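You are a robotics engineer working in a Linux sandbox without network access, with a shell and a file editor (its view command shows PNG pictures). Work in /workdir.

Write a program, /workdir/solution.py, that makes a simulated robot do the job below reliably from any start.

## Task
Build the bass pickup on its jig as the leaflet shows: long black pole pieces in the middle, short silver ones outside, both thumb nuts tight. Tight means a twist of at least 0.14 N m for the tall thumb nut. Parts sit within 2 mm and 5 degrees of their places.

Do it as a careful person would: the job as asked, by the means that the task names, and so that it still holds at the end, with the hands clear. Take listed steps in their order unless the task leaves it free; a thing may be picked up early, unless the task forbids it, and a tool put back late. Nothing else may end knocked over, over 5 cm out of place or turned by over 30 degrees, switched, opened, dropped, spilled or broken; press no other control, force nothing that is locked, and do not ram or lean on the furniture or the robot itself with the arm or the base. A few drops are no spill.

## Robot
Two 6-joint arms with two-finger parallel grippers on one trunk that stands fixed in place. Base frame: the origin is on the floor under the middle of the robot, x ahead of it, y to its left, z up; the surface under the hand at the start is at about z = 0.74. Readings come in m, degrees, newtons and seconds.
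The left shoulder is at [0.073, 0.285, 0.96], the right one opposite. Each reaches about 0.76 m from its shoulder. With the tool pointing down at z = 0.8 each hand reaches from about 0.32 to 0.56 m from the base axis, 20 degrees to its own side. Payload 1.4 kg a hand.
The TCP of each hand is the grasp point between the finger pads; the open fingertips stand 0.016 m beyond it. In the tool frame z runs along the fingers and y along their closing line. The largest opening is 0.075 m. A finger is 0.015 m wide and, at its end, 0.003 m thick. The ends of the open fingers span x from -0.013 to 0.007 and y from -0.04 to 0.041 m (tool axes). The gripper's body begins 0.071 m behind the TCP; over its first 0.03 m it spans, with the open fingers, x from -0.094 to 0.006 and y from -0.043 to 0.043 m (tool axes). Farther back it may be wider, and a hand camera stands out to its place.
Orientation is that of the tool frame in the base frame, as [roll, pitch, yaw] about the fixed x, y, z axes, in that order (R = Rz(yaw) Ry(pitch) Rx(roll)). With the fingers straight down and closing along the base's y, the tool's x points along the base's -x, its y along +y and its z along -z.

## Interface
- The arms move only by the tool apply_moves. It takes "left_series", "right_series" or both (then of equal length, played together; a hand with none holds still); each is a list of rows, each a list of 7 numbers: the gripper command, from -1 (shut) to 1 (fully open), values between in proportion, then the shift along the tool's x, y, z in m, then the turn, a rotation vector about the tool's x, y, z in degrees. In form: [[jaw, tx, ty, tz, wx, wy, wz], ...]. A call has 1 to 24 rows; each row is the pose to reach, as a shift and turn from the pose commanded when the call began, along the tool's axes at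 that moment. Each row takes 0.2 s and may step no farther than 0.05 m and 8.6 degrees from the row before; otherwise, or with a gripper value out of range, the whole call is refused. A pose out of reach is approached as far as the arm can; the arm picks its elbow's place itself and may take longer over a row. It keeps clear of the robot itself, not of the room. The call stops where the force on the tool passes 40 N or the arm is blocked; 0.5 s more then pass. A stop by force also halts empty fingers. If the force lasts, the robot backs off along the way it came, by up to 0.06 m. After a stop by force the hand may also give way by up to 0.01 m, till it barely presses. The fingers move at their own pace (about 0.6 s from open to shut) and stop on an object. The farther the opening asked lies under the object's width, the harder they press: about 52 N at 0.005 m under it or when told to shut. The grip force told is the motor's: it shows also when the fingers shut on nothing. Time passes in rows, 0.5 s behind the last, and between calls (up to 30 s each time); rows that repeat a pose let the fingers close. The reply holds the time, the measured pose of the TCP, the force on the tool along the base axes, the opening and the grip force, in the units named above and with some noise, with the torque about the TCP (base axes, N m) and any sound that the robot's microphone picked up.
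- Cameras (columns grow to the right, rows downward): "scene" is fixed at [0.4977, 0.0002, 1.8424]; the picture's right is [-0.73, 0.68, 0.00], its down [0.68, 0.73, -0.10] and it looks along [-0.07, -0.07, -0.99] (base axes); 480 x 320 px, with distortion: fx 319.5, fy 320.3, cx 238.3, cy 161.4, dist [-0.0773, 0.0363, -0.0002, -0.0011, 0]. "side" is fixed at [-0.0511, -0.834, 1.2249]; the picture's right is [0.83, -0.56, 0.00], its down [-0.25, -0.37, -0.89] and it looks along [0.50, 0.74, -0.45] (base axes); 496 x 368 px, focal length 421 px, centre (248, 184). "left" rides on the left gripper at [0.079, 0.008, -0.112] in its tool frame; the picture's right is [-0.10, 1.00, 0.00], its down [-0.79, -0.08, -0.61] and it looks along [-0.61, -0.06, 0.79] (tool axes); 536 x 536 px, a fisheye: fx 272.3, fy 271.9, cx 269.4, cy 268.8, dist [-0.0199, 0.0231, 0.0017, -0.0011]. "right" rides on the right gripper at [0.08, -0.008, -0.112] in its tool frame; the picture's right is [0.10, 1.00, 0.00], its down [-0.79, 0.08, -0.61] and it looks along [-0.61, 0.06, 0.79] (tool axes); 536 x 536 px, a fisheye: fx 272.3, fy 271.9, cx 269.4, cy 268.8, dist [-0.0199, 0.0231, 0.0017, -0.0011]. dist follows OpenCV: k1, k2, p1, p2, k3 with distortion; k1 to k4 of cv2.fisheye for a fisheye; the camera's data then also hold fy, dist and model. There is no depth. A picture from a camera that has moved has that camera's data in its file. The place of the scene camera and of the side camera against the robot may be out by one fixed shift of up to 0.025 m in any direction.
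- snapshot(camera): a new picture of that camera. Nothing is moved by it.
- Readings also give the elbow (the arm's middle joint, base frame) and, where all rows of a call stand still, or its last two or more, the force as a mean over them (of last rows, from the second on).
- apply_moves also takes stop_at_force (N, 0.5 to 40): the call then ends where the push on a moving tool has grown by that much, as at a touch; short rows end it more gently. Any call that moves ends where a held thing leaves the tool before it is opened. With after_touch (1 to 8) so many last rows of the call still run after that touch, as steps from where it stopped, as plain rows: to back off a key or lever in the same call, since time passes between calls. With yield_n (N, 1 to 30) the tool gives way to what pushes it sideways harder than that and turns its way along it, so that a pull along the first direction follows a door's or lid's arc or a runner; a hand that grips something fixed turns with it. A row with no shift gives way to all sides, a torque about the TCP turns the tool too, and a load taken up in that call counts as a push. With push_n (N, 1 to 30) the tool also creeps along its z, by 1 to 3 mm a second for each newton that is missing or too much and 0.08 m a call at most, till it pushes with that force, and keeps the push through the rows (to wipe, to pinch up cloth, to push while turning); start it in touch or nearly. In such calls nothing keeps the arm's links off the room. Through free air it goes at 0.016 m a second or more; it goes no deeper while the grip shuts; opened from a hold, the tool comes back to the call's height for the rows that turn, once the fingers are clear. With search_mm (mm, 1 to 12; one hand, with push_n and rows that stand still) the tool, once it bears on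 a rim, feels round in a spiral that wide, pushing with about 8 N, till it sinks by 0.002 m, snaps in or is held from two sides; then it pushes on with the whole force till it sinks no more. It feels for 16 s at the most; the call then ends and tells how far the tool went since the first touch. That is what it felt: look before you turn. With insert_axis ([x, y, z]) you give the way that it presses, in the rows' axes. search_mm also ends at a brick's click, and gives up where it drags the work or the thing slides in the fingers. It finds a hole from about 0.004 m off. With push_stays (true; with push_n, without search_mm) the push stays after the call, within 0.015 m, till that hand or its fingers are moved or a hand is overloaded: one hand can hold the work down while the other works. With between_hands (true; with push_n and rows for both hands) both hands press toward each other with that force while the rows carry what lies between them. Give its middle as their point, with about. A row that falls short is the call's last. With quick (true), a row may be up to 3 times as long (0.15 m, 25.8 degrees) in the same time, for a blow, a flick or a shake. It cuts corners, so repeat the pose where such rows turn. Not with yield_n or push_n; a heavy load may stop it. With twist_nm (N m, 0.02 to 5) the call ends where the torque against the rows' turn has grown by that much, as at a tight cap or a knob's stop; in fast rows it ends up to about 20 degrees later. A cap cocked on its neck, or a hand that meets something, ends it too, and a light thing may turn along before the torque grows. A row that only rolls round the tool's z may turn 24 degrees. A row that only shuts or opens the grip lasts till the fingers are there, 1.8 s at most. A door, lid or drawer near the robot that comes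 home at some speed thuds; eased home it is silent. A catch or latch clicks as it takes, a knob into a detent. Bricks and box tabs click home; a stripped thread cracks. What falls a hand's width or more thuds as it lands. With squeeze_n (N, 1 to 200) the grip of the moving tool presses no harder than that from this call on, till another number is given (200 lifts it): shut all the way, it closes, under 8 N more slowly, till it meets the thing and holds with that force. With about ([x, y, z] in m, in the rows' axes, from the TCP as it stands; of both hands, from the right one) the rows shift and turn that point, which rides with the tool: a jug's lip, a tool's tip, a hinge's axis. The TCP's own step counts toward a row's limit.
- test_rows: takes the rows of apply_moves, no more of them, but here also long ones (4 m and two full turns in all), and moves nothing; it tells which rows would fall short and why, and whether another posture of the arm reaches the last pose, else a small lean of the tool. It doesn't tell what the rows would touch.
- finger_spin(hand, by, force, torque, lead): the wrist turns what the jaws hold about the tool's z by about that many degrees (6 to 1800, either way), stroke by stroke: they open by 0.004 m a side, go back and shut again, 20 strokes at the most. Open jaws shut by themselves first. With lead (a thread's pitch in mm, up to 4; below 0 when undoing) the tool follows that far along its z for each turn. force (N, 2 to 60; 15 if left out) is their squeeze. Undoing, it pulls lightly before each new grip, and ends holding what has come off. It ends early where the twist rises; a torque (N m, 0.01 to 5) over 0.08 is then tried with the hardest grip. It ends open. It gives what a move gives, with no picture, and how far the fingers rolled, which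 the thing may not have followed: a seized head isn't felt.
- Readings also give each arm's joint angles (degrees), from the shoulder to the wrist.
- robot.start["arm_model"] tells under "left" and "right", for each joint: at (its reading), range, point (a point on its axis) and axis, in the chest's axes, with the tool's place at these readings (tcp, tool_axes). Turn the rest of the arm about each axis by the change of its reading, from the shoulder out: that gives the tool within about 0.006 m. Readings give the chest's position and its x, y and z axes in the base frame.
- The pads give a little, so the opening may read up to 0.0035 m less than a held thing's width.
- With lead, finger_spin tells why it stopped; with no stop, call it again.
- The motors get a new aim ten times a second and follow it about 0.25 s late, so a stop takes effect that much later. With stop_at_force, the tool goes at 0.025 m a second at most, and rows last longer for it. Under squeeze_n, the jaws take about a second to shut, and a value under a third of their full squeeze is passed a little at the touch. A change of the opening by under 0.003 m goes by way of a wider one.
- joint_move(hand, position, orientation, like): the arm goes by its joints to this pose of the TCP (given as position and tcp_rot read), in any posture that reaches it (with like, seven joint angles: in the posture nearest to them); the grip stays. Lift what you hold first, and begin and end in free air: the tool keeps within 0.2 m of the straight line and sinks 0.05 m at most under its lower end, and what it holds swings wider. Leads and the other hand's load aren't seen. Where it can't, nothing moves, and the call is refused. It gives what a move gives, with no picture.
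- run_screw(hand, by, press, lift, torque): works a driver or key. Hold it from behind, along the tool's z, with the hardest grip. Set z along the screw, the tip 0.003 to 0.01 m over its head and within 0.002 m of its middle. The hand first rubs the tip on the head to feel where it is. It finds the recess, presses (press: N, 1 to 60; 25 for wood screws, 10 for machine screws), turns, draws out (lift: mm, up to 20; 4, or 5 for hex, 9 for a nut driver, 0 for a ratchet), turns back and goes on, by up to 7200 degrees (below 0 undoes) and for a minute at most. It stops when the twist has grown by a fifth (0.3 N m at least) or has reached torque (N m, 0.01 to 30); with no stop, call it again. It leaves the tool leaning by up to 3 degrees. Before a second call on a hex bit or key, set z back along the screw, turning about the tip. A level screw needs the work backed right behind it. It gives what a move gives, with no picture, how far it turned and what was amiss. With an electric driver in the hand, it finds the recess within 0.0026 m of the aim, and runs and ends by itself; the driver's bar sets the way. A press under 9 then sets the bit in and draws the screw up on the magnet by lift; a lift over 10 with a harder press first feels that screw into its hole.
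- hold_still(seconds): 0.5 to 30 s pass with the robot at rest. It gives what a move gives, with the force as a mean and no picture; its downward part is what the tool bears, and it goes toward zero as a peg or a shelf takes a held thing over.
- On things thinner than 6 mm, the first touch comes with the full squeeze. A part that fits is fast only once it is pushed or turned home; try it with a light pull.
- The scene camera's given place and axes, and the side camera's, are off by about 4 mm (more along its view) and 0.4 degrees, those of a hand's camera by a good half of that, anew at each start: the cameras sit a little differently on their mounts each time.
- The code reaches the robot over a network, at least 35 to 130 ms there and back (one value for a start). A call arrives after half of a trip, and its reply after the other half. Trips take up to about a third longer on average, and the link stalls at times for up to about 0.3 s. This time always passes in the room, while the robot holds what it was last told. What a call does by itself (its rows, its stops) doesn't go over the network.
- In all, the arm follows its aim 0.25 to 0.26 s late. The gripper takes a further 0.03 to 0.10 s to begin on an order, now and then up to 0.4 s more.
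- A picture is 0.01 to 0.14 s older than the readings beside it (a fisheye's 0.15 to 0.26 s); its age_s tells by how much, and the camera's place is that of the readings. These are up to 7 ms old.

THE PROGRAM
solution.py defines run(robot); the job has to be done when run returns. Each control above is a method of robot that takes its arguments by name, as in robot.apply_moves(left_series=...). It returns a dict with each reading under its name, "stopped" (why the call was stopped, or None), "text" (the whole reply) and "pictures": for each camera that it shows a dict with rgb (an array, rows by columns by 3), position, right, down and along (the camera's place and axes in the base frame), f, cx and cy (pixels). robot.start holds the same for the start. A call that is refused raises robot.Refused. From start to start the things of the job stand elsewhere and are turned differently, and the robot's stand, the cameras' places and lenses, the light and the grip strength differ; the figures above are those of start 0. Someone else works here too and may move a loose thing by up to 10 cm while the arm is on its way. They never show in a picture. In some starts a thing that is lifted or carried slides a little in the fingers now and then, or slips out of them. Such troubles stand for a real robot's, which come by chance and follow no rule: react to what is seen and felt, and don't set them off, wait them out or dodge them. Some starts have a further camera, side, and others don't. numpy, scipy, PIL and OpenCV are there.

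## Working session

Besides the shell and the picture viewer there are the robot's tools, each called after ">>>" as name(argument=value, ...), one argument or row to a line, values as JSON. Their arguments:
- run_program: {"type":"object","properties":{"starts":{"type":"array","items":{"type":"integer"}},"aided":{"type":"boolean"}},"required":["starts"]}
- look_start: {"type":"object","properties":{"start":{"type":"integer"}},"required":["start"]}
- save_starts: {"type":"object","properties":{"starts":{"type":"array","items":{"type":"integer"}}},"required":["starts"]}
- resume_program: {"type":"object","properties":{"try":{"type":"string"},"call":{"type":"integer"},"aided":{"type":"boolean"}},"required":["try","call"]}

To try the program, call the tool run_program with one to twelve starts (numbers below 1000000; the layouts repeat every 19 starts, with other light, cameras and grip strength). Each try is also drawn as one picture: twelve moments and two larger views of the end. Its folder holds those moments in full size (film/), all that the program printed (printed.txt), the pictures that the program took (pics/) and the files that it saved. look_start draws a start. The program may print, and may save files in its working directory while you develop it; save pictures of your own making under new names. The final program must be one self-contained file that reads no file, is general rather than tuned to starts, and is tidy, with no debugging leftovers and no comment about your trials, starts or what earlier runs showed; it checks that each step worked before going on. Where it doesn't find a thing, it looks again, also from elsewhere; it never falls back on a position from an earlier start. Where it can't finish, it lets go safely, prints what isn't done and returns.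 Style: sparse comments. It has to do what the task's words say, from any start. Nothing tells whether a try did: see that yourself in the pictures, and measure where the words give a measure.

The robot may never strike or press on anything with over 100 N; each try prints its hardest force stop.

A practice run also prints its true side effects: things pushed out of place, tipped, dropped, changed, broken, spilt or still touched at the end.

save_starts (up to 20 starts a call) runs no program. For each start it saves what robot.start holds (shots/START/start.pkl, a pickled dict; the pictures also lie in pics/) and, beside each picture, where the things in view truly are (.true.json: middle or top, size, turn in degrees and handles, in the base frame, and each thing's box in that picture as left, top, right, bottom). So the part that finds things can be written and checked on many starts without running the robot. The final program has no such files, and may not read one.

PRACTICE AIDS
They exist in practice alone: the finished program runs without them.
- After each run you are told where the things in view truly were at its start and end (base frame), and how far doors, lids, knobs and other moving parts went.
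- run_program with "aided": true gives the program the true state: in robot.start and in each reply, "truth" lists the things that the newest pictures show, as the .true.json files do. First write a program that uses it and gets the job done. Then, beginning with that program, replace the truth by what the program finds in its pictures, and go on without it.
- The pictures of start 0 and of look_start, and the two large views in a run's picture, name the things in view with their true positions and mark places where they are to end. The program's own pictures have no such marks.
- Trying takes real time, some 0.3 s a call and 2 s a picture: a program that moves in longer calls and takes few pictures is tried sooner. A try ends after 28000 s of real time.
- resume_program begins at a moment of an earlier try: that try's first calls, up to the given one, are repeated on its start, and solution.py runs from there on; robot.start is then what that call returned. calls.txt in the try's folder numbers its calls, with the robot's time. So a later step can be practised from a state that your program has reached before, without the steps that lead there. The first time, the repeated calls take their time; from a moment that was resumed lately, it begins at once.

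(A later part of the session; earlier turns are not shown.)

```bash
cd /workdir; wc src/*.py; ls dev | head -100; cat dev/mk.sh; cat dev/x4.py; cat dev/aid.py
```

```text
   110    297   2198 src/a_geom.py
   206   1375  10130 src/b_shape.py
   248   1736  12784 src/c_view.py
   190    811   7173 src/d_world.py
   304   1967  15237 src/e_arm.py
   231   1728  12219 src/f_plan.py
   208   1319  11192 src/g_find.py
   171    968   8403 src/h_job.py
   451   2583  22003 src/i_job.py
  2119  12784 101339 total
aid.py
b1.py
b2.py
b3.py
b4.py
b5.py
b6.py
base.py
body.py
body2.pkl
body3.py
body4.py
brief.sh
cal.py
d1.py
e1.py
e2.py
e3.py
e30.py
e31.py
e32.py
e33.py
e34.py
e35.py
e36.py
e37.py
e4.py
e5.py
e6.py
e7.py
ed.py
fake.py
g1.py
hp.py
j1.py
jigposes.pkl
jigposes2.pkl
l1.py
lay
lay.py
layouts.pkl
lib0.py
mk.sh
mv.py
mv2.py
mv3.py
o1.py
o10.py
o11.py
o12.py
o13.py
o2.py
o3.py
o4.py
o5.py
o6.py
o7.py
o8.py
o9.py
old.py
ov.py
ov2.py
p1.py
p10.py
p11.py
p12.py
p13.py
p14.py
p2.py
p3.py
p4.py
p5.py
p6.py
p7.py
p8.py
p9.py
pl.py
rep.py
s1.py
s10.py
s11.py
s12.py
s2.py
s3.py
s4.py
s5.py
s6.py
s7.py
s8.py
s9.py
sall.sh
shapes_p.py
vis.py
x1.py
x2.py
x3.py
x4.py
x5.py
x6.py
#!/bin/bash
cd /workdir; cat src/*.py dev/aid.py dev/$1 > solution.py; python3 -m py_compile solution.py
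_fill, _survey = Job.fill, Job.survey
def fill(job, seat):
    i = [k for k, x in enumerate(SEATS) if x is seat][0]; checkpoint(job, i); _fill(job, seat); trace('DONE', i, seat.kind, round(job.arms[0].reply['time_s']), round(time.time() - T0))
def survey(job):
    QUIET[0] = True; (fake_survey if 'fake_survey' in globals() else _survey)(job); QUIET[0] = False; trace('surveyed', job.world.things); keep_layout(job)
Job.fill, Job.survey = fill, survey
LIMIT[:] = 9, 5200
run = guarded(run)


# ================================================================ development harness
import os, pickle, time, io, traceback
np.set_printoptions(precision=2, suppress=True, linewidth=170)
CALLS = [0]; T0 = time.time(); LAST = {}; NPIC = [0]; RECORD = [False]; QUIET = [False]; LIMIT = [6, 4200]
def trace(*a):
    with open('dbg.txt', 'a') as f:
        print('%4d' % CALLS[0], *[round(float(x), 2) if isinstance(x, float) else x for x in a], file=f)
Arm.__repr__ = lambda s: s.name
Grip.__repr__ = lambda g: '<%s w%.0f@%d p%.0f y%.0f o%.0f c%.1f>' % (g.arm.name, g.hold.style.width, g.hold.style.at[0], np.arcsin(-g.hold.G[2, 0]) / DEG, yaw_of(g.like), g.opening * 1e3, g.cost)
Thing.__repr__ = lambda t: '%s(%.0f,%.0f,%.1f,%.0f,%.1f)' % (t.kind, *(t.T[:2, 3] * 1e3), (t.T[2, 3] - TABLE) * 1e3, yaw_of(t.T), tilt_of(t.T))
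class Spy:
    def __init__(s, robot): s.r = robot; s.start = robot.start; s.Refused = robot.Refused
    def __getattr__(s, name):
        if name.startswith('__'): raise AttributeError(name)
        f = getattr(s.r, name)
        def call(**k):
            if time.time() - T0 > LIMIT[1]: raise SystemError('too long')
            r = f(**k); CALLS[0] += 1
            if RECORD[0]: os.makedirs('rec', exist_ok=True); pickle.dump((name, r), open('rec/%04d.pkl' % CALLS[0], 'wb'))
            if name == 'snapshot':
                flush(); LAST['truth'] = r.get('truth'); LAST['cam'] = k['camera']; LAST['call'] = CALLS[0]
            else:
                LAST['reply'] = r
                ex = [l for l in r['text'].split('\n') if not l.startswith(('left_', 'right_', 'chest', 'time_s', 'left joints', 'right joints'))]
                if ex or r['stopped']: trace('  !', name, r['stopped'], ex)
            return r
        return call
DRAW = []
def flush():
    if not DRAW: return
    os.makedirs('ov', exist_ok=True)
    view = DRAW[0][0]
    pickle.dump(([(kind, view.lens(apply(m.pose, m.outline.p)).astype(np.float32), getattr(m.outline, 'weight', np.zeros(len(m.outline.p))).astype(np.float16), m.quality) for _, kind, m in DRAW],
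                 cv2.imencode('.jpg', view.rgb.astype(np.uint8), [1, 95])[1]), open('ov/%04d.pkl' % LAST.get('call', 0), 'wb'))
    trace('   see', LAST.get('call'), LAST.get('cam')[0], ' '.join(LAST.pop('notes', [])))
    DRAW.clear()
_match, _observe = World.match, World.observe
def match(s, view, thing, *a, **k):
    r = _match(s, view, thing, *a, **k); LAST.setdefault('m', []).append(r); return r
def observe(s, view, thing, *a, **k):
    LAST['m'] = []; q = _observe(s, view, thing, *a, **k)
    if LAST['m'] and not QUIET[0]:
        i = int(np.argmin([abs(m[2].quality - q) for m in LAST['m']])); seen, _, m = LAST['m'][i]
        d = untwist(inv(seen.T) @ m.pose) / UNITS
        DRAW.append((view, thing.kind, m)); LAST.setdefault('notes', []).append('%s%s:%.2f(%.1f,%.1f)' % (thing.kind.replace(' ', ''), '*' * i, q, norm(d[:3]), norm(d[3:])))
    return q
World.match, World.observe = match, observe
_trace = trace
def trace(*a):
    if DRAW and a[0] != '   see': flush()
    _trace(*a)
    if a[0] == 'MISHAP':
        LIMIT[0] -= 1
        if LIMIT[0] < 0: raise SystemError('too many mishaps')
class Pick(pickle.Pickler):
    def persistent_id(s, o):
        if isinstance(o, Spy): return ('robot',)
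        if isinstance(o, type) and globals().get(o.__name__) is o: return ('g', o.__name__)
        if isinstance(o, Shape): return ('shape', [k for k, v in SHAPES.items() if v is o][0])
        if isinstance(o, Seat): return ('seat', [i for i, x in enumerate(SEATS) if x is o][0])
        if isinstance(o, View): return ('none',)
def checkpoint(*state):
    os.makedirs('ck', exist_ok=True)
    for a in state[0].arms: a.reply = {k: v for k, v in a.reply.items() if k not in ('pictures', 'truth', 'arm_model')}
    with open('ck/%04d.pkl' % CALLS[0], 'wb') as f: Pick(f).dump(state)
    trace('checkpoint')
def restore(robot, run, call):
    class U(pickle.Unpickler):
        def persistent_load(s, p): return {'robot': lambda: robot, 'g': lambda: globals()[p[1]], 'shape': lambda: SHAPES[p[1]], 'seat': lambda: SEATS[p[1]], 'none': lambda: None}[p[0]]()
    CALLS[0] = call
    return U(open('/workdir/runs/%s/ck/%04d.pkl' % (run, call), 'rb')).load()
KINDS = {'pickup base plate': 'plate', 'ferrite bar': 'bar', 'maple spacer': 'spacer', 'pickup coil': 'coil', 'short pole piece': 'short pole', 'long pole piece': 'long pole',
         'pickup shell': 'shell', 'tall thumb nut': 'nut', 'pickup parts board': 'tray', 'pole piece rack': 'rack'}
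_search_at = Bench.search_at
def search_at(s, point, kind):
    q = QUIET[0]; trace('search_at', point, kind); QUIET[0] = True; _search_at(s, point, kind); QUIET[0] = q
Bench.search_at = search_at
def logline(*v):
    with open('moves.txt', 'a') as f: print(*['%.3f' % x if not isinstance(x, str) else x for x in np.hstack(v[1:]).tolist()], v[0], file=f)
_nudge, _go = Arm.nudge, Arm.go
def nudge(s, change):
    q, d, b = s.q.copy(), s.drag(np.sign(change), s.extra), s.error[12:18].copy(); _nudge(s, change)
    logline('nudge', CALLS[0], s.side, bool(s.held), q, s.sent - q, d, s.q - q, change)
def go(s, *frames, **k):
    q = s.q.copy(); goals = [s.angles(T) for T in frames]; last = goals[-1] - (goals[-2] if len(goals) > 1 else q); d = s.drag(np.sign(last) * (np.abs(last) > .3))
    _go(s, *frames, **k); logline('go', CALLS[0], s.side, k.get('speed', 1), q, s.sent - q, d, s.q - q, last)
_line = Arm.line
def line(s, T, *a, **k):
    q = s.q.copy(); last = s.angles(T) - q; d = s.drag(np.sign(last) * (np.abs(last) > .3))
    _line(s, T, *a, **k); logline('go', CALLS[0], s.side, 0.5, q, s.sent - q, d, s.q - q, last)
Arm.nudge, Arm.go, Arm.line = nudge, go, line
def start_number(): return int(os.getcwd().split('start')[-1].split('_')[0])
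def keep_layout(job):
    if 'fake' not in os.getcwd(): pickle.dump([(t.kind, t.T) for t in job.world.things], open('layout.pkl', 'wb'))
def guarded(f):
    def run(robot):
        try: f(Spy(robot))
        except Exception: trace(traceback.format_exc()); print(traceback.format_exc()[-600:])
        flush(); trace('cpu', time.process_time(), 'real', time.time() - T0)
    return run
```

```bash
cd /workdir; cat src/a_geom.py src/b_shape.py
```

```text
"""Builds the two-coil bass pickup on its jig."""
import collections
import contextlib
import itertools

import cv2
import numpy as np
from scipy import fft, ndimage
from scipy.spatial import ConvexHull
from scipy.spatial.transform import Rotation

cv2.setNumThreads(1)
MM = 0.001
DEG = np.pi / 180
TABLE = 0.74
UP = np.array([0.0, 0.0, 1.0])
UNITS = np.array([MM] * 3 + [DEG] * 3)
SIDE = {"left": -1, "right": 1}


# ---------------------------------------------------------------- frames

def turn(vector):
    return cv2.Rodrigues(np.asarray(vector, float))[0]


def turn_of(R):
    return Rotation.from_matrix(R[:3, :3]).as_rotvec()


def rot(axis, degrees):
    return turn(np.eye(3)["xyz".index(axis)] * degrees * DEG)


def frame(p=(0, 0, 0), R=None):
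    T = np.eye(4)
    T[:3, 3] = p
    if R is not None:
        T[:3, :3] = R
    return T


def inv(T):
    R = T[:3, :3].T
    return frame(-R @ T[:3, 3], R)


def apply(T, points):
    return np.asarray(points, float) @ T[:3, :3].T + T[:3, 3]


def twist(x):
    return frame(x[:3], turn(x[3:]))


def untwist(T):
    return np.r_[T[:3, 3], turn_of(T)]


def adjoint(T):
    A = np.zeros((6, 6))
    A[:3, :3] = A[3:, 3:] = T[:3, :3]
    A[:3, 3:] = np.cross(T[:3, 3], T[:3, :3].T).T
    return A


def shifted(T, by):
    return frame(T[:3, 3] + by, T[:3, :3])


def raised(T, mm):
    return shifted(T, UP * mm * MM)


def place(x=0.0, y=0.0, z=0.0, yaw=0.0):
    """A level frame from mm and degrees."""
    return frame(np.array([x, y, z]) * MM, rot("z", yaw))


def levelled(T, z):
    return frame((*T[:2, 3], z), rot("z", yaw_of(T)))


def yaw_of(T):
    return np.arctan2(T[1, 0], T[0, 0]) / DEG


def tilt_of(T):
    return np.arccos(np.clip(T[2, 2], -1, 1)) / DEG


def wrap(degrees, period=360):
    return (degrees + period / 2) % period - period / 2


def norm(v):
    return float(np.linalg.norm(v))


def unit(v):
    return v / (np.linalg.norm(v, axis=-1, keepdims=True) + 1e-12)


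def sigmas(*values):
    """Covariance of a pose from six standard deviations in mm and degrees."""
    return np.diag((np.array(values, float) * UNITS) ** 2)


def spread(xy, z, tilt, yaw):
    return sigmas(xy, xy, z, tilt, tilt, yaw)
# ---------------------------------------------------------------- shapes

class Slab:
    """An upright prism with rounded corners and round holes, given in mm."""

    def __init__(self, length, width, corner, bottom, top, at=(0, 0), holes=(), rims="tb", flanked=True):
        self.half = np.array([length, width]) * MM / 2
        self.r = min(corner * MM, *self.half)
        self.z0, self.z1 = bottom * MM, top * MM
        self.at = np.array(at, float) * MM
        self.holes = [(np.array(h[:2]) * MM, h[2] * MM / 2) for h in holes]
        self.rims, self.flanked = rims, flanked

    def distance(self, xy, holes=True):
        q = np.abs(xy - self.at) - (self.half - self.r)
        d = np.hypot(np.maximum(q[..., 0], 0), np.maximum(q[..., 1], 0))
        d += np.minimum(np.maximum(q[..., 0], q[..., 1]), 0) - self.r
        for c, r in self.holes if holes else ():
            d = np.maximum(d, r - np.hypot(xy[..., 0] - c[0], xy[..., 1] - c[1]))
        return d

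    def outline(self, step):
        """Runs of points with their outward normals."""
        core = self.half - self.r
        for k, sign in itertools.product((0, 1), (1, -1)):
            count = int(round(2 * core[1 - k] / step))
            if count:
                n = np.eye(2)[k] * sign
                along = ((np.arange(count) + 0.5) / count * 2 - 1) * core[1 - k]
                yield self.at + n * self.half + np.outer(along, np.eye(2)[1 - k]), np.tile(n, (count, 1))
        arcs = [(self.at + core * s, self.r, s, 1) for s in QUADRANTS if self.r > 0]
        arcs += [(c, r, s, -1) for c, r in self.holes for s in QUADRANTS]
        for c, r, s, out in arcs:
            count = max(2, int(round(r * np.pi / 2 / step * 1.5)))
            a = (np.arange(count) + 0.5) / count * np.pi / 2
            n = np.c_[np.cos(a), np.sin(a)] * s
            yield c + r * n, n * out

    def flanks(self, eye):
        """Upright edges that show from the eye."""
        core = self.half - self.r
        for s in QUADRANTS:
            c = self.at + core * s
            d = eye[:2] - c
            if self.r == 0:
                if (d * s).max() > 0:
                    yield c, s / np.sqrt(2)
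            elif norm(d) > self.r:
                for side in (1, -1):
                    a = np.arctan2(d[1], d[0]) + side * np.arccos(self.r / norm(d))
                    n = np.array([np.cos(a), np.sin(a)])
                    if (n * s).min() >= 0:
                        yield c + self.r * n, n

    def blocks(self, points, eye, grow=0.0):
        d = eye - points
        d[np.abs(d) < 1e-9] = 1e-9
        a = (np.r_[self.at - self.half, self.z0] - grow - points) / d
        b = (np.r_[self.at + self.half, self.z1] + grow - points) / d
        near = np.maximum(np.minimum(a, b).max(1), 0)
        far = np.minimum(np.maximum(a, b).min(1), 1)
        hit = near < far
        if hit.any():
            t = near[hit, None] + (far - near)[hit, None] * np.linspace(0.02, 0.98, 9)
            xy = points[hit, None, :2] + t[..., None] * d[hit, None, :2]
            hit[hit] = self.distance(xy).min(1) < grow
        return hit


QUADRANTS = [np.array(s, float) for s in itertools.product((1, -1), repeat=2)]


def disc(diameter, bottom, top, at=(0, 0), **more):
    return Slab(diameter, diameter, diameter, bottom, top, at, **more)


def mirrored(x, y):
    return sorted({(sx * x, sy * y) for sx in (1, -1) for sy in (1, -1)})


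class Shape:
    """A part made of slabs: origin under its middle, x along it, z up."""

    def __init__(self, slabs, step=1.5):
        self.slabs, self.step = slabs, step * MM
        self.high = np.max([np.r_[s.at + s.half, s.z1] for s in slabs], 0)
        self.middle = np.array([0, 0, self.high[2] / 2])
        self.radius = norm(self.high - self.middle)
        rows = []
        for slab in slabs:
            for xy, n in slab.outline(self.step):
                for rim, z, up in (("t", slab.z1, 1), ("b", slab.z0, -1)):
                    if rim not in slab.rims:
                        continue
                    keep = np.ones(len(xy), bool)
                    for other in slabs:
                        if other is not slab and other.z0 < z - up * 1e-5 < other.z1:
                            keep &= other.distance(xy + n * 1e-4, holes=False) > 0
                    one = np.ones(len(xy))
                    rows.append(np.c_[xy, z * one, n, 0 * one, up * one][keep])
        self.rims = np.vstack(rows)

    def edges(self, eye):
        """Points, tangents and outward directions of the edges that show from the eye."""
        p, n, up = self.rims[:, :3], self.rims[:, 3:6], self.rims[:, 6]
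        facing = (((eye - p) * n).sum(1) > 0) | ((eye[2] - p[:, 2]) * up > 0)
        rows = [np.c_[p, np.cross(UP, n), n + np.outer(up, UP)][facing]]
        for slab in self.slabs:
            count = int((slab.z1 - slab.z0) / self.step * 1.5)
            if count > 1 and slab.flanked:
                z = slab.z0 + (np.arange(count) + 0.5) / count * (slab.z1 - slab.z0)
                for xy, out in slab.flanks(eye):
                    row = np.tile(np.r_[xy, 0, UP, out, 0], (count, 1))
                    row[:, 2] = z
                    rows.append(row)
        rows = np.vstack(rows)
        rows = rows[~self.blocks(rows[:, :3] + rows[:, 6:9] * 0.12 * MM, eye)]
        return rows[:, :3], rows[:, 3:6], rows[:, 6:9]

    def blocks(self, points, eye, grow=0.0):
        hidden = np.zeros(len(points), bool)
        for slab in self.slabs:
            hidden |= slab.blocks(points, eye, grow)
        return hidden

    def clearance(self, points):
        """How far the points are from the part, if they come down from above."""
        above = np.min([np.maximum(s.distance(points[..., :2], holes=False), points[..., 2] - s.z1) for s in self.slabs], 0)
        return np.maximum(above, min(s.z0 for s in self.slabs) - 3 * MM - points[..., 2])


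class Jaws:
    """The fingers and the gripper's body in the tool frame, as the hand's camera sees them."""
    middle, radius = np.zeros(3), 1.0

    def __init__(self, width):
        inner, tip, kink, corner = (6.5, 0, 15.2), (6.5, 2.6, 15.2), (6.5, 7.35, -11.45), (6.45, 20.2, -42)
        heel, back = (-10.84, -0.23, 8), (-54.9, 2.78, -40)
        waist = [kink, (6.5, 0, -11.45), (-22, 0, -11.45), (-15, 7.35, -11.45)]
        blocks = [waist + [inner, tip, heel, (-1, 0, 15.2), (-1, 1.5, 15.2)],
                  waist + [corner, back, (6.5, 4, -56), (6.5, 27, -56), (-60, 0, -56), (-60, 20, -56)]]
        lines = [(tip, kink, 0.1, 0.9, 16), (kink, corner, 0.08, 0.85, 24), (inner, tip, 0.3, 0.7, 3),
                 (heel, back, 0.1, 0.8, 30)]
        self.hulls = [ConvexHull(np.array(list(itertools.product((-94, 6), (-47, 47), (-56, -200)))) * MM).equations]
        rows = []
        for side in (1, -1):
            def put(p):
                return (np.array(p, float) * MM + [0, width / 2, 0]) * [1, side, 1]
            for a, b, start, end, count in lines:
                a, b = put(a), put(b)
                rows.append(np.c_[a + np.outer(np.linspace(start, end, count), b - a), np.tile(unit(b - a), (count, 1))])
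            self.hulls += [ConvexHull(put(block)).equations for block in blocks]
        self.rows = np.vstack(rows)

    def edges(self, eye):
        return self.rows[:, :3], self.rows[:, 3:], np.zeros((len(self.rows), 3))

    def blocks(self, points, eye, grow=0.0):
        hidden = np.zeros(len(points), bool)
        for planes in self.hulls:
            a, b = points @ planes[:, :3].T + planes[:, 3] - grow, planes[:, :3] @ eye + planes[:, 3] - grow
            t = a / np.where(np.abs(a - b) < 1e-12, 1e-12, a - b)
            hidden |= np.where(a > 0, np.where(b > 0, 2, t), 0).max(1) < np.where(b > 0, t, 1).min(1)
        return hidden


# ---------------------------------------------------------------- the parts

def bores(places, diameter):
    return [(*p, diameter) for p in places]


STUDS, PINS = mirrored(60, 0), mirrored(39.5, 16)
INNER, OUTER = mirrored(9.5, 16), mirrored(28.5, 16)
RACK_HOLES = mirrored(15, 17) + mirrored(45, 17)
COIL_HOLES = bores(mirrored(9.5, 0) + mirrored(28.5, 0), 10)
JIG_TOP, STUD_TOP, PLATE_TOP, PIN_TOP = 20.0, 34.8, 1.6, 19.0


def pole(length, body, end, chamfer):
    """The glossy flanks of the black ones mirror what is behind them, so these look thinner than they are."""
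    return Shape([disc(body, 1, length - 1, rims=""), disc(end, chamfer, length - chamfer)], 1.0)


SHAPES = {
    "jig": Shape([Slab(184.1, 79.8, 0, 2, JIG_TOP)] + [disc(4.8, JIG_TOP, STUD_TOP, p) for p in STUDS]
                 + [disc(6.8, JIG_TOP, 21.1, p, rims="t") for p in mirrored(82, 29.8)], 2.0),
    "tray": Shape([Slab(130, 170.4, 0, 0, 5.4)]
                  + [Slab(4.7, 21.7, 0, 5.4, 14, (x, 63.6)) for x in (-45, -20, 20, 45)]
                  + [Slab(5.7, w, 0, 5.4, 14, (x, y)) for x in (-25, 25) for y, w in ((20.6, 23.6), (-39.7, 49.8))], 2.5),
    "rack": Shape([Slab(121.8, 61.9, 4, 5, 12.1, holes=bores(RACK_HOLES, 10.6), rims="t"),
                   Slab(121.8, 61.9, 0, 0, 5, rims="b")], 2.0),
    "leaflet": Shape([Slab(420, 281, 0, -60, 0, rims="t", flanked=False)], 6.0),
    "plate": Shape([Slab(98, 59, 4.2, 0, PLATE_TOP), Slab(137, 17.1, 6.1, 0, PLATE_TOP, holes=bores(STUDS, 5.5))]
                   + [disc(2.5, PLATE_TOP, PIN_TOP, p) for p in PINS]
                   + [Slab(6, 1.5, 0, PLATE_TOP, 4.8, p) for p in mirrored(19, 11.7)]),
    "spacer": Shape([Slab(48, 8, 0, 0, 5.9, holes=bores(mirrored(16, 0), 3.3))], 1.0),
    "bar": Shape([Slab(69, 21, 0, 0, 6)], 1.2),
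    "coil": Shape([Slab(90, 20.7, 9.1, 11.4, 12.6, holes=COIL_HOLES + bores(mirrored(39.5, 0), 3.6), rims="t"),
                   Slab(88, 18.7, 9.1, 1.2, 11.4, holes=COIL_HOLES, rims=""), Slab(90, 20.7, 9.1, 0, 1.2, rims="b")]),
    "long pole": pole(28, 8.7, 8.5, 0.65),
    "short pole": pole(25, 9.45, 8.4, 0.4),
    "shell": Shape([Slab(98.1, 59.1, 4.2, 0, 21.5, holes=bores(INNER + OUTER, 10.4)),
                    Slab(137, 17.1, 6.2, 0, 3, holes=bores(STUDS, 5.5))]),
    "nut": Shape([disc(11.5, 0, 19), disc(20, 19, 28.5)], 1.2),
}
```

```bash
cd /workdir; cat src/c_view.py src/d_world.py
```

```text
# ---------------------------------------------------------------- pictures

class View:
    """A picture with its lens; T is the camera's pose in the room."""

    def __init__(self, picture):
        self.rgb = np.asarray(picture["rgb"], np.float32)
        self.focal = np.array([picture["f"], picture.get("fy", picture["f"])])
        self.centre = np.array([picture["cx"], picture["cy"]])
        self.dist = np.r_[picture.get("dist", []), np.zeros(5)]
        self.fisheye = picture.get("model") == "fisheye"
        u, _, vt = np.linalg.svd(np.array([picture["right"], picture["down"], picture["along"]], float).T)
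        self.T = frame(picture["position"], u @ vt)
        self.slopes = {}

    def lens(self, p):
        x, y, z, k = p[..., 0], p[..., 1], p[..., 2], self.dist
        if self.fisheye:
            r = np.hypot(x, y) + 1e-12
            a = np.arctan2(r, z)
            s = a * a
            scale = a * (1 + s * (k[0] + s * (k[1] + s * (k[2] + s * k[3])))) / r
            return np.stack([x * scale, y * scale], -1) * self.focal + self.centre
        z = np.maximum(z, 1e-3)
        x, y = x / z, y / z
        s = x * x + y * y
        scale = 1 + s * (k[0] + s * (k[1] + s * k[4]))
        u = x * scale + 2 * k[2] * x * y + k[3] * (s + 2 * x * x)
        v = y * scale + 2 * k[3] * x * y + k[2] * (s + 2 * y * y)
        return np.stack([u, v], -1) * self.focal + self.centre

    def rays(self, uv):
        x = (uv - self.centre) / self.focal
        a = np.linalg.norm(x, axis=-1, keepdims=True)
        return np.concatenate([unit(x) * np.sin(a), np.cos(a)], -1)

    def within(self, uv, border=4):
        rows, cols = self.rgb.shape[:2]
        ok = (uv >= border).all(-1) & (uv[..., 0] < cols - 1 - border) & (uv[..., 1] < rows - 1 - border)
        if self.fisheye:
            ok &= np.linalg.norm(uv - self.centre, axis=-1) < 1.1 * self.focal[0] - border
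        return ok

    def sample(self, uv, image=None, how=cv2.INTER_CUBIC):
        image = self.rgb if image is None else image
        return cv2.remap(image, np.ascontiguousarray(uv, np.float32), None, how, borderMode=cv2.BORDER_REPLICATE)

    def slope(self, blur):
        """The colour gradient's tensor, scaled so that all clear edges count alike."""
        if blur not in self.slopes:
            image = cv2.GaussianBlur(np.sqrt(self.rgb + 8), (0, 0), blur)
            gx, gy = (cv2.Sobel(image, -1, *d, ksize=1) for d in ((1, 0), (0, 1)))
            xx, xy, yy = (cv2.transform(a * b, np.ones((1, 3))) for a, b in ((gx, gx), (gx, gy), (gy, gy)))
            self.slopes[blur] = np.dstack([xx, xy, yy]) / (xx + yy + (0.9 / blur) ** 2)[..., None]
        return self.slopes[blur]


class Outline:
    """The edge points of a shape that a picture can show, in the shape's own frame."""

    def __init__(self, view, shape, pose, screens=()):
        """pose takes the shape to the camera; screens are (shape, pose in the camera) that may hide it."""
        self.view = view
        p, t, out = shape.edges(inv(pose)[:3, 3])
        probe = apply(pose, p + out * 0.12 * MM)
        keep = view.within(view.lens(probe))
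        for other, T in screens:
            back = inv(T)
            keep[keep] = ~other.blocks(apply(back, probe[keep]), back[:3, 3], 0.8 * MM * isinstance(other, Jaws))
        self.p, self.t = p[keep], t[keep]

    def project(self, pose):
        """Pixels, their normals, and how the pixels move with a twist of the shape."""
        p, e = apply(pose, self.p), 1e-5
        uv = self.view.lens(p)
        by_shift = np.stack([self.view.lens(p + e * pose[:3, k]) - uv for k in range(3)], -1) / e
        by_turn = np.cross(self.p[:, None, :], by_shift)
        t = unit(np.einsum("nij,nj->ni", by_shift, self.t))
        return uv, np.c_[t[:, 1], -t[:, 0]], np.concatenate([by_shift, by_turn], -1)

    def reach(self, pose, cov):
        """How many pixels the edges may be off."""
        J = self.project(pose)[2]
        return np.sqrt(np.einsum("nia,ab,nib->", J, cov, J) / len(J))

    def search(self, pose, cov, tries):
        """The pose within cov whose edges lie best on the picture's, by narrowing random search."""
        uv, n, J = self.project(pose)
        pick = RNG.permutation(len(uv))[:220]
        uv, n, J = uv[pick], n[pick], J[pick]
        weights = np.c_[n[:, 0] ** 2, 2 * n[:, 0] * n[:, 1], n[:, 1] ** 2].astype(np.float32)
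        root = np.linalg.cholesky(cov)
        J = J @ root
        reach, axes = np.linalg.eigh(np.einsum("nia,nib->ab", J, J) / len(uv))
        reach = np.sqrt(np.maximum(reach, 1e-9))
        J = (J @ axes).reshape(-1, 6).T.astype(np.float32)
        x = RNG.normal(size=(tries, 6)) * 1.2
        x[0] = 0
        for blur in (3.0, 3.0, 2.0, 2.0, 1.2, 1.2, 1.2):
            if blur > 1.2 and reach[-1] < blur:
                continue
            at = uv.astype(np.float32) + (x.astype(np.float32) @ J).reshape(len(x), -1, 2)
            score = np.einsum("hnk,nk->h", self.view.sample(at, self.view.slope(blur), cv2.INTER_LINEAR), weights)
            score = score / len(uv) - 0.004 * (x ** 2).sum(1)
            best = x[np.argsort(-score)[:int(tries / 100 * blur)]]
            noise = RNG.normal(size=(tries // 3, 6)) * np.minimum(0.5 * blur / reach, 0.6)
            x = np.vstack([best, best[RNG.integers(len(best), size=len(noise))] + noise])
        return pose @ twist(root @ axes @ x[0])

    def peaks(self, uv, n, reach):
        """The three clearest edges along each normal: their offsets and strengths."""
        s = np.arange(-reach - 0.5, reach + 0.51, 0.25)
        line = uv[:, None] + s[None, :, None] * n[:, None]
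        t = np.c_[-n[:, 1], n[:, 0]][:, None]
        colour = sum(self.view.sample(line + k * t) for k in (-0.8, 0, 0.8)) / 3
        step = np.linalg.norm(colour[:, 4:] - colour[:, :-4], axis=-1)
        a, b, c = step[:, :-2], step[:, 1:-1], step[:, 2:]
        top = (b > a) & (b >= c)
        where = s[3:-3] + 0.125 * (a - c) / np.where(top, a - 2 * b + c, -1)
        g = b / np.sqrt(colour[:, 3:-3].mean(-1).clip(0) + 30)
        strength = np.where(top, g * g / (g * g + 1.0), 0) * (g / (g.max(1, keepdims=True) + 1e-6)) ** 0.5
        order = np.argsort(-strength, 1)[:, :3]
        return np.take_along_axis(where, order, 1), np.take_along_axis(strength, order, 1)

    def refine(self, pose, prior, cov, widths):
        """Draws the edges onto the picture's. Gives the pose, its covariance and each point's weight."""
        uv, n, J = self.project(pose)
        J = np.einsum("ni,nia->na", n, J)
        where, strength = self.peaks(uv, n, 2 * widths[0])
        info, offset, x = np.linalg.inv(cov), untwist(inv(prior) @ pose), np.zeros(6)
        rows = np.arange(len(uv))
        for width in np.repeat(widths, 2):
            w = strength * np.exp(-0.5 * ((where - (J @ x)[:, None]) / width) ** 2)
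            k = w.argmax(1)
            w, target = w[rows, k], where[rows, k]
            A = J.T * w / EDGE_NOISE ** 2
            x = np.linalg.solve(A @ J + info, A @ target - info @ offset)
        self.weight, self.miss = w, target - J @ x
        return pose @ twist(x), np.linalg.inv(A @ J + info), w


EDGE_NOISE = 1.0
RNG = np.random.default_rng(0)


Match = collections.namedtuple("Match", "pose cov quality outline")


def fit(view, shape, prior, cov, screens=(), tries=1200, guess=None):
    """The shape's pose in the camera, its covariance, and the share of its edges that were found."""
    pose = prior if guess is None else guess
    for stage in range(4):
        outline = Outline(view, shape, pose, screens)
        if len(outline.p) < 12:
            return Match(prior, cov, 0.0, outline)
        if stage < 2:
            reach = outline.reach(pose, cov)
            if reach > (1.0, 6.0)[stage]:
                pose = outline.search(pose, cov * (1, 3 / reach)[stage] ** 2, int(tries * np.clip(reach / 5, 0.4, 4)))
        else:
            pose, after, weight = outline.refine(pose, prior, cov, ((2, 1.4, 1, 0.7, 0.5), (1, 0.7, 0.5, 0.4))[stage - 2])
    return Match(pose, after, float(weight.mean()), outline)


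class Template:
    """The edges that a part shows from above when it rests in one way, for a search over the table."""

    def __init__(self, shape, rest, height, cell, yaws=(0, 180)):
        self.rest, self.z, self.cell = rest, height * MM, cell * MM
        p, t, _ = shape.edges(apply(inv(rest), UP * 5))
        p, t = apply(rest, p), t @ rest[:3, :3].T
        keep = (np.abs(t[:, 2]) < 0.5) & (np.abs(p[:, 2] - self.z) < 8 * MM)
        self.p = p[keep, :2] / self.cell
        way = np.exp(2j * np.arctan2(t[keep, 0], -t[keep, 1]))
        weight = 1 / (1 + 0.9 * (way * way.mean().conj()).real)
        self.taps = way.conj() * weight / weight.sum()
        self.half = int(np.linalg.norm(self.p, axis=1).max()) + 2
        self.yaws = np.arange(*yaws, 1.7 / self.half / DEG)

    def field(self, view, mask, xs, ys, lift):
        """The picture's edge directions on a grid at the template's height, and how well it shows each cell."""
        camera = view.camera().T
        grid = np.stack(np.broadcast_arrays(xs[:, None], ys, TABLE + self.z + lift * MM), -1)
        p = apply(inv(camera), grid).astype(np.float32)
        uv = view.lens(p)
        image = cv2.GaussianBlur(np.sqrt(view.sample(uv, how=cv2.INTER_LINEAR) + 8), (0, 0), 0.8)
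        gx, gy = (cv2.Sobel(image, -1, *d, ksize=1) for d in ((0, 1), (1, 0)))
        xx, xy, yy = (cv2.transform(a * b, np.ones((1, 3))) for a, b in ((gx, gx), (gx, gy), (gy, gy)))
        near = 0.25 ** 2 / np.einsum("ijk,ijk->ij", p, p)
        weight = view.sample(uv, mask, cv2.INTER_LINEAR) * near ** 3 * ((camera[2, 3] - TABLE) / 0.25) ** 3
        return (xx - yy + 2j * xy) / (xx + yy + 0.15) * weight, weight

    def spots(self, views, masks, box, count, blur=0.7, lift=0):
        """The best places within the box (x0, x1, y0, y1), as (score, frame)."""
        pad = self.half * self.cell
        xs, ys = (np.arange(a - pad, b + pad + self.cell, self.cell) for a, b in (box[:2], box[2:]))
        size = fft.next_fast_len(len(xs)), fft.next_fast_len(len(ys))
        field, weight = np.zeros(size, np.complex64), np.full(size, 0.01, np.float32)
        for view, mask in zip(views, masks):
            camera = view.camera().T
            i, j = (np.flatnonzero(np.abs(axis - camera[k, 3]) < 1.3 * (camera[2, 3] - TABLE) + 0.05)
                    for k, axis in enumerate((xs, ys)))
            if min(len(i), len(j)) > 4:
                f, w = self.field(view, mask, xs[i], ys[j], lift)
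                field[i[0]:i[-1] + 1, j[0]:j[-1] + 1] += f
                weight[i[0]:i[-1] + 1, j[0]:j[-1] + 1] += w
        spectrum = ndimage.fourier_gaussian(fft.fft2(field / weight), blur)
        best, turned = np.full(size, -1, np.float32), np.zeros(size, np.float32)
        for yaw in self.yaws:
            kernel = np.zeros(size, np.complex64)
            i, j = np.round(self.p @ rot("z", yaw)[:2, :2].T).astype(int).T
            np.add.at(kernel, (-i, -j), self.taps * np.exp(-2j * yaw * DEG))
            score = fft.ifft2(spectrum * fft.fft2(kernel)).real
            turned[score > best] = yaw
            best = np.maximum(best, score)
        inner = np.s_[self.half:len(xs) - self.half, self.half:len(ys) - self.half]
        best, turned, found = best[inner].copy(), turned[inner], []
        for _ in range(count):
            i, j = np.unravel_index(best.argmax(), best.shape)
            T = frame((xs[i + self.half], ys[j + self.half], TABLE + lift * MM), rot("z", turned[i, j]))
            found.append((float(best[i, j]), T @ self.rest))
            cv2.circle(best, (int(j), int(i)), max(6, self.half // 2), -1, -1)
        return found


def lying(radius, length, slope=0.0):
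    """A round part on its side; the radius is that of its lower end."""
    T = frame(UP * radius * MM * np.cos(slope * DEG), rot("y", 90 - slope))
    return shifted(T, [-length * MM / 2, 0, 0])


def templates(kind, *rests):
    return kind, [Template(SHAPES[kind], *rest) for rest in rests]


TEMPLATES = dict([
    templates("jig", (place(), JIG_TOP, 3, (55, 125))),
    templates("leaflet", (frame(UP * 0.132, rot("x", 70)), 0, 5, (-125, -55))),
    templates("tray", (place(), 7, 3, (0, 360))),
    templates("rack", (place(), 12, 2.5)),
    templates("shell", (place(), 21.5, 2.5)),
    templates("plate", (place(), 3, 2.5)),
    templates("coil", (place(), 12.6, 2)),
    templates("bar", (place(), 6, 2)),
    templates("spacer", (place(), 6, 1.5)),
    templates("nut", (place(), 28.5, 1.5, (0, 1)), (lying(5.75, 28.5, 12.6), 9, 2, (0, 360))),
    templates("long pole", (place(), 27.5, 1.5, (0, 1)), (lying(4.75, 28), 5, 1.5)),
    templates("short pole", (place(), 24.5, 1.5, (0, 1)), (lying(4.75, 25), 5, 1.5))])


# ---------------------------------------------------------------- what is known

STATES = 312
PICTURE_ERROR = spread(0.06, 0.06, 0.05, 0.04)


class Pose:
    """A frame, and how it changes with the errors of all that is estimated."""

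    def __init__(self, T, H):
        self.T, self.H = T, H

    def __matmul__(self, other):
        if isinstance(other, Pose):
            return Pose(self.T @ other.T, adjoint(inv(other.T)) @ self.H + other.H)
        return Pose(self.T @ other, adjoint(inv(other)) @ self.H)

    def inv(self):
        return Pose(inv(self.T), -adjoint(self.T) @ self.H)


def known(T):
    return Pose(T, np.zeros((6, STATES)))


def along_sight(thing, seen, most):
    """The blur of a picture's edges makes a small thing seem nearer or farther than it is."""
    sight = thing.shape.middle - inv(seen)[:3, 3]
    error = unit(sight) * min(most * MM, sight @ sight / (800 * thing.shape.high[0]))
    return np.outer(*[np.r_[error, 0, 0, 0]] * 2)


def picture_error(thing, seen):
    return PICTURE_ERROR + along_sight(thing, seen, 9) * (thing.shape.high[0] < 0.03)


class World:
    """One Kalman filter over the arms' errors, the cameras' mounts and the things' poses."""

    def __init__(self):
        self.P = np.zeros((STATES, STATES))
        self.owners, self.things, self.refuted, self.used = [], [], [], 0
        self.cameras = collections.deque(Frame(self, np.eye(4), np.zeros((6, 6))) for _ in range(16))
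        self.free = [Thing(self) for _ in range(26)]

    def allot(self, owner, cov):
        at = slice(self.used, self.used + len(cov))
        self.used = at.stop
        self.P[at, at] = cov
        self.owners.append(owner)
        return at

    def cov(self, pose):
        return pose.H @ self.P @ pose.H.T

    def learn(self, pose, before, T, after):
        """The pose, so far known within before, is found to be T within after."""
        gain = np.linalg.solve(before, pose.H @ self.P).T
        change = gain @ untwist(inv(pose.T) @ T)
        self.P -= gain @ (before - after) @ gain.T
        self.P = (self.P + self.P.T) / 2
        for owner in self.owners:
            owner.correct(change[owner.at])

    def assume(self, pose, T, cov):
        before = self.cov(pose) + PICTURE_ERROR * 0.01
        gain = before @ np.linalg.inv(before + cov)
        self.learn(pose, before, pose.T @ twist(gain @ untwist(inv(pose.T) @ T)), before - gain @ before)

    def keep(self, view):
        """Makes a picture usable after its arm has moved on."""
        camera = self.cameras[0]
        self.cameras.rotate()
        camera.put(view.camera(), 0.0)
        view.camera = lambda: camera.pose
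        return view

    def add(self, kind, pose, cov, parent=None):
        thing = self.free.pop()
        thing.kind, thing.shape, thing.seat, thing.fresh = kind, SHAPES[kind], None, False
        thing.put(pose, cov, parent)
        self.things.append(thing)
        return thing

    def forget(self, thing):
        for child in [t for t in self.things if t.parent is thing]:
            self.forget(child)
        thing.put(known(np.eye(4)), 0.0)
        self.things.remove(thing)
        self.free.append(thing)

    @contextlib.contextmanager
    def supposing(self):
        """What is learnt within is unlearnt afterwards."""
        P, states = self.P.copy(), [dict(vars(owner)) for owner in self.owners]
        things, free = list(self.things), list(self.free)
        yield
        self.P, self.things, self.free = P, things, free
        for owner, state in zip(self.owners, states):
            vars(owner).update(state)

    def all(self, *kinds):
        return [t for t in self.things if t.kind in kinds]

    def screens(self, camera, thing, T):
        """What may hide the thing at T in the camera."""
        back, centre = inv(camera.T), apply(T, thing.shape.middle)
        found = []
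        for other in self.things:
            U = back @ other.T
            c = apply(U, other.shape.middle)
            if other is not thing and (
                    norm(unit(c) - unit(centre)) < 1.3 * (other.shape.radius / norm(c) + thing.shape.radius / norm(centre))):
                found.append((other.shape, U))
        return found

    def match(self, view, thing, slack=0.0, guess=None):
        seen = view.camera().inv() @ thing.pose
        before = self.cov(seen) + picture_error(thing, seen.T) + slack
        screens = view.screens + self.screens(view.camera(), thing, seen.T)
        return seen, before, fit(view, thing.shape, seen.T, before, screens, guess=guess)

    def observe(self, view, thing, *slacks, least=0.35, gain=0.06, guess=None):
        """Corrects the estimate by the thing's edges; the slacks say how it may have moved. Gives the quality."""
        seen, before, best = self.match(view, thing, guess=guess)
        taken = None
        for slack in slacks:
            if best.quality < 0.72:
                wider = self.match(view, thing, slack)
                shown = min(1.0, (len(wider[2].outline.p) + 1) / (len(best.outline.p) + 1))
                if wider[2].quality * shown > max(best.quality + gain, least):
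                    (seen, before, best), taken = wider, slack
        if best.quality < least:
            return best.quality
        if taken is not None:
            thing.loosen(taken)
        if (np.abs(untwist(inv(seen.T) @ best.pose)) > np.array([3, 3, 3, 1.5, 1.5, 1.5]) * UNITS).any():
            self.learn(seen, before, best.pose, before)
            seen = view.camera().inv() @ thing.pose
            before = self.cov(seen) + picture_error(thing, seen.T)
            pose, after, _ = best.outline.refine(best.pose, seen.T, before, (0.7, 0.5, 0.4))
            best = best._replace(pose=pose, cov=after)
        self.learn(seen, before, best.pose, best.cov)
        return best.quality


class Frame:
    """An estimated frame: in the room, in a hand or on another thing."""

    def __init__(self, world, T, cov):
        self.world, self.local, self.parent = world, T, None
        self.at = world.allot(self, cov)

    def correct(self, change):
        self.local = self.local @ twist(change)

    @property
    def pose(self):
        own = known(self.local)
        own.H[:, self.at] = np.eye(6)
        return self.parent.pose @ own if self.parent else own

    @property
    def T(self):
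        return self.parent.T @ self.local if self.parent else self.local

    def loosen(self, cov):
        self.world.P[self.at, self.at] += cov

    def put(self, pose, cov, parent=None):
        """From now on it is at this pose, give or take cov, and moves with its parent."""
        P = self.world.P
        pose = parent.pose.inv() @ pose if parent else pose
        across = pose.H @ P
        own = across @ pose.H.T + cov
        P[self.at], P[:, self.at] = across, across.T
        P[self.at, self.at] = own
        self.local, self.parent = pose.T, parent


class Thing(Frame):
    def __init__(self, world):
        super().__init__(world, np.eye(4), np.zeros((6, 6)))
        self.kind = self.shape = self.seat = self.fresh = None

    @property
    def centre(self):
        return apply(self.T, self.shape.middle)
```

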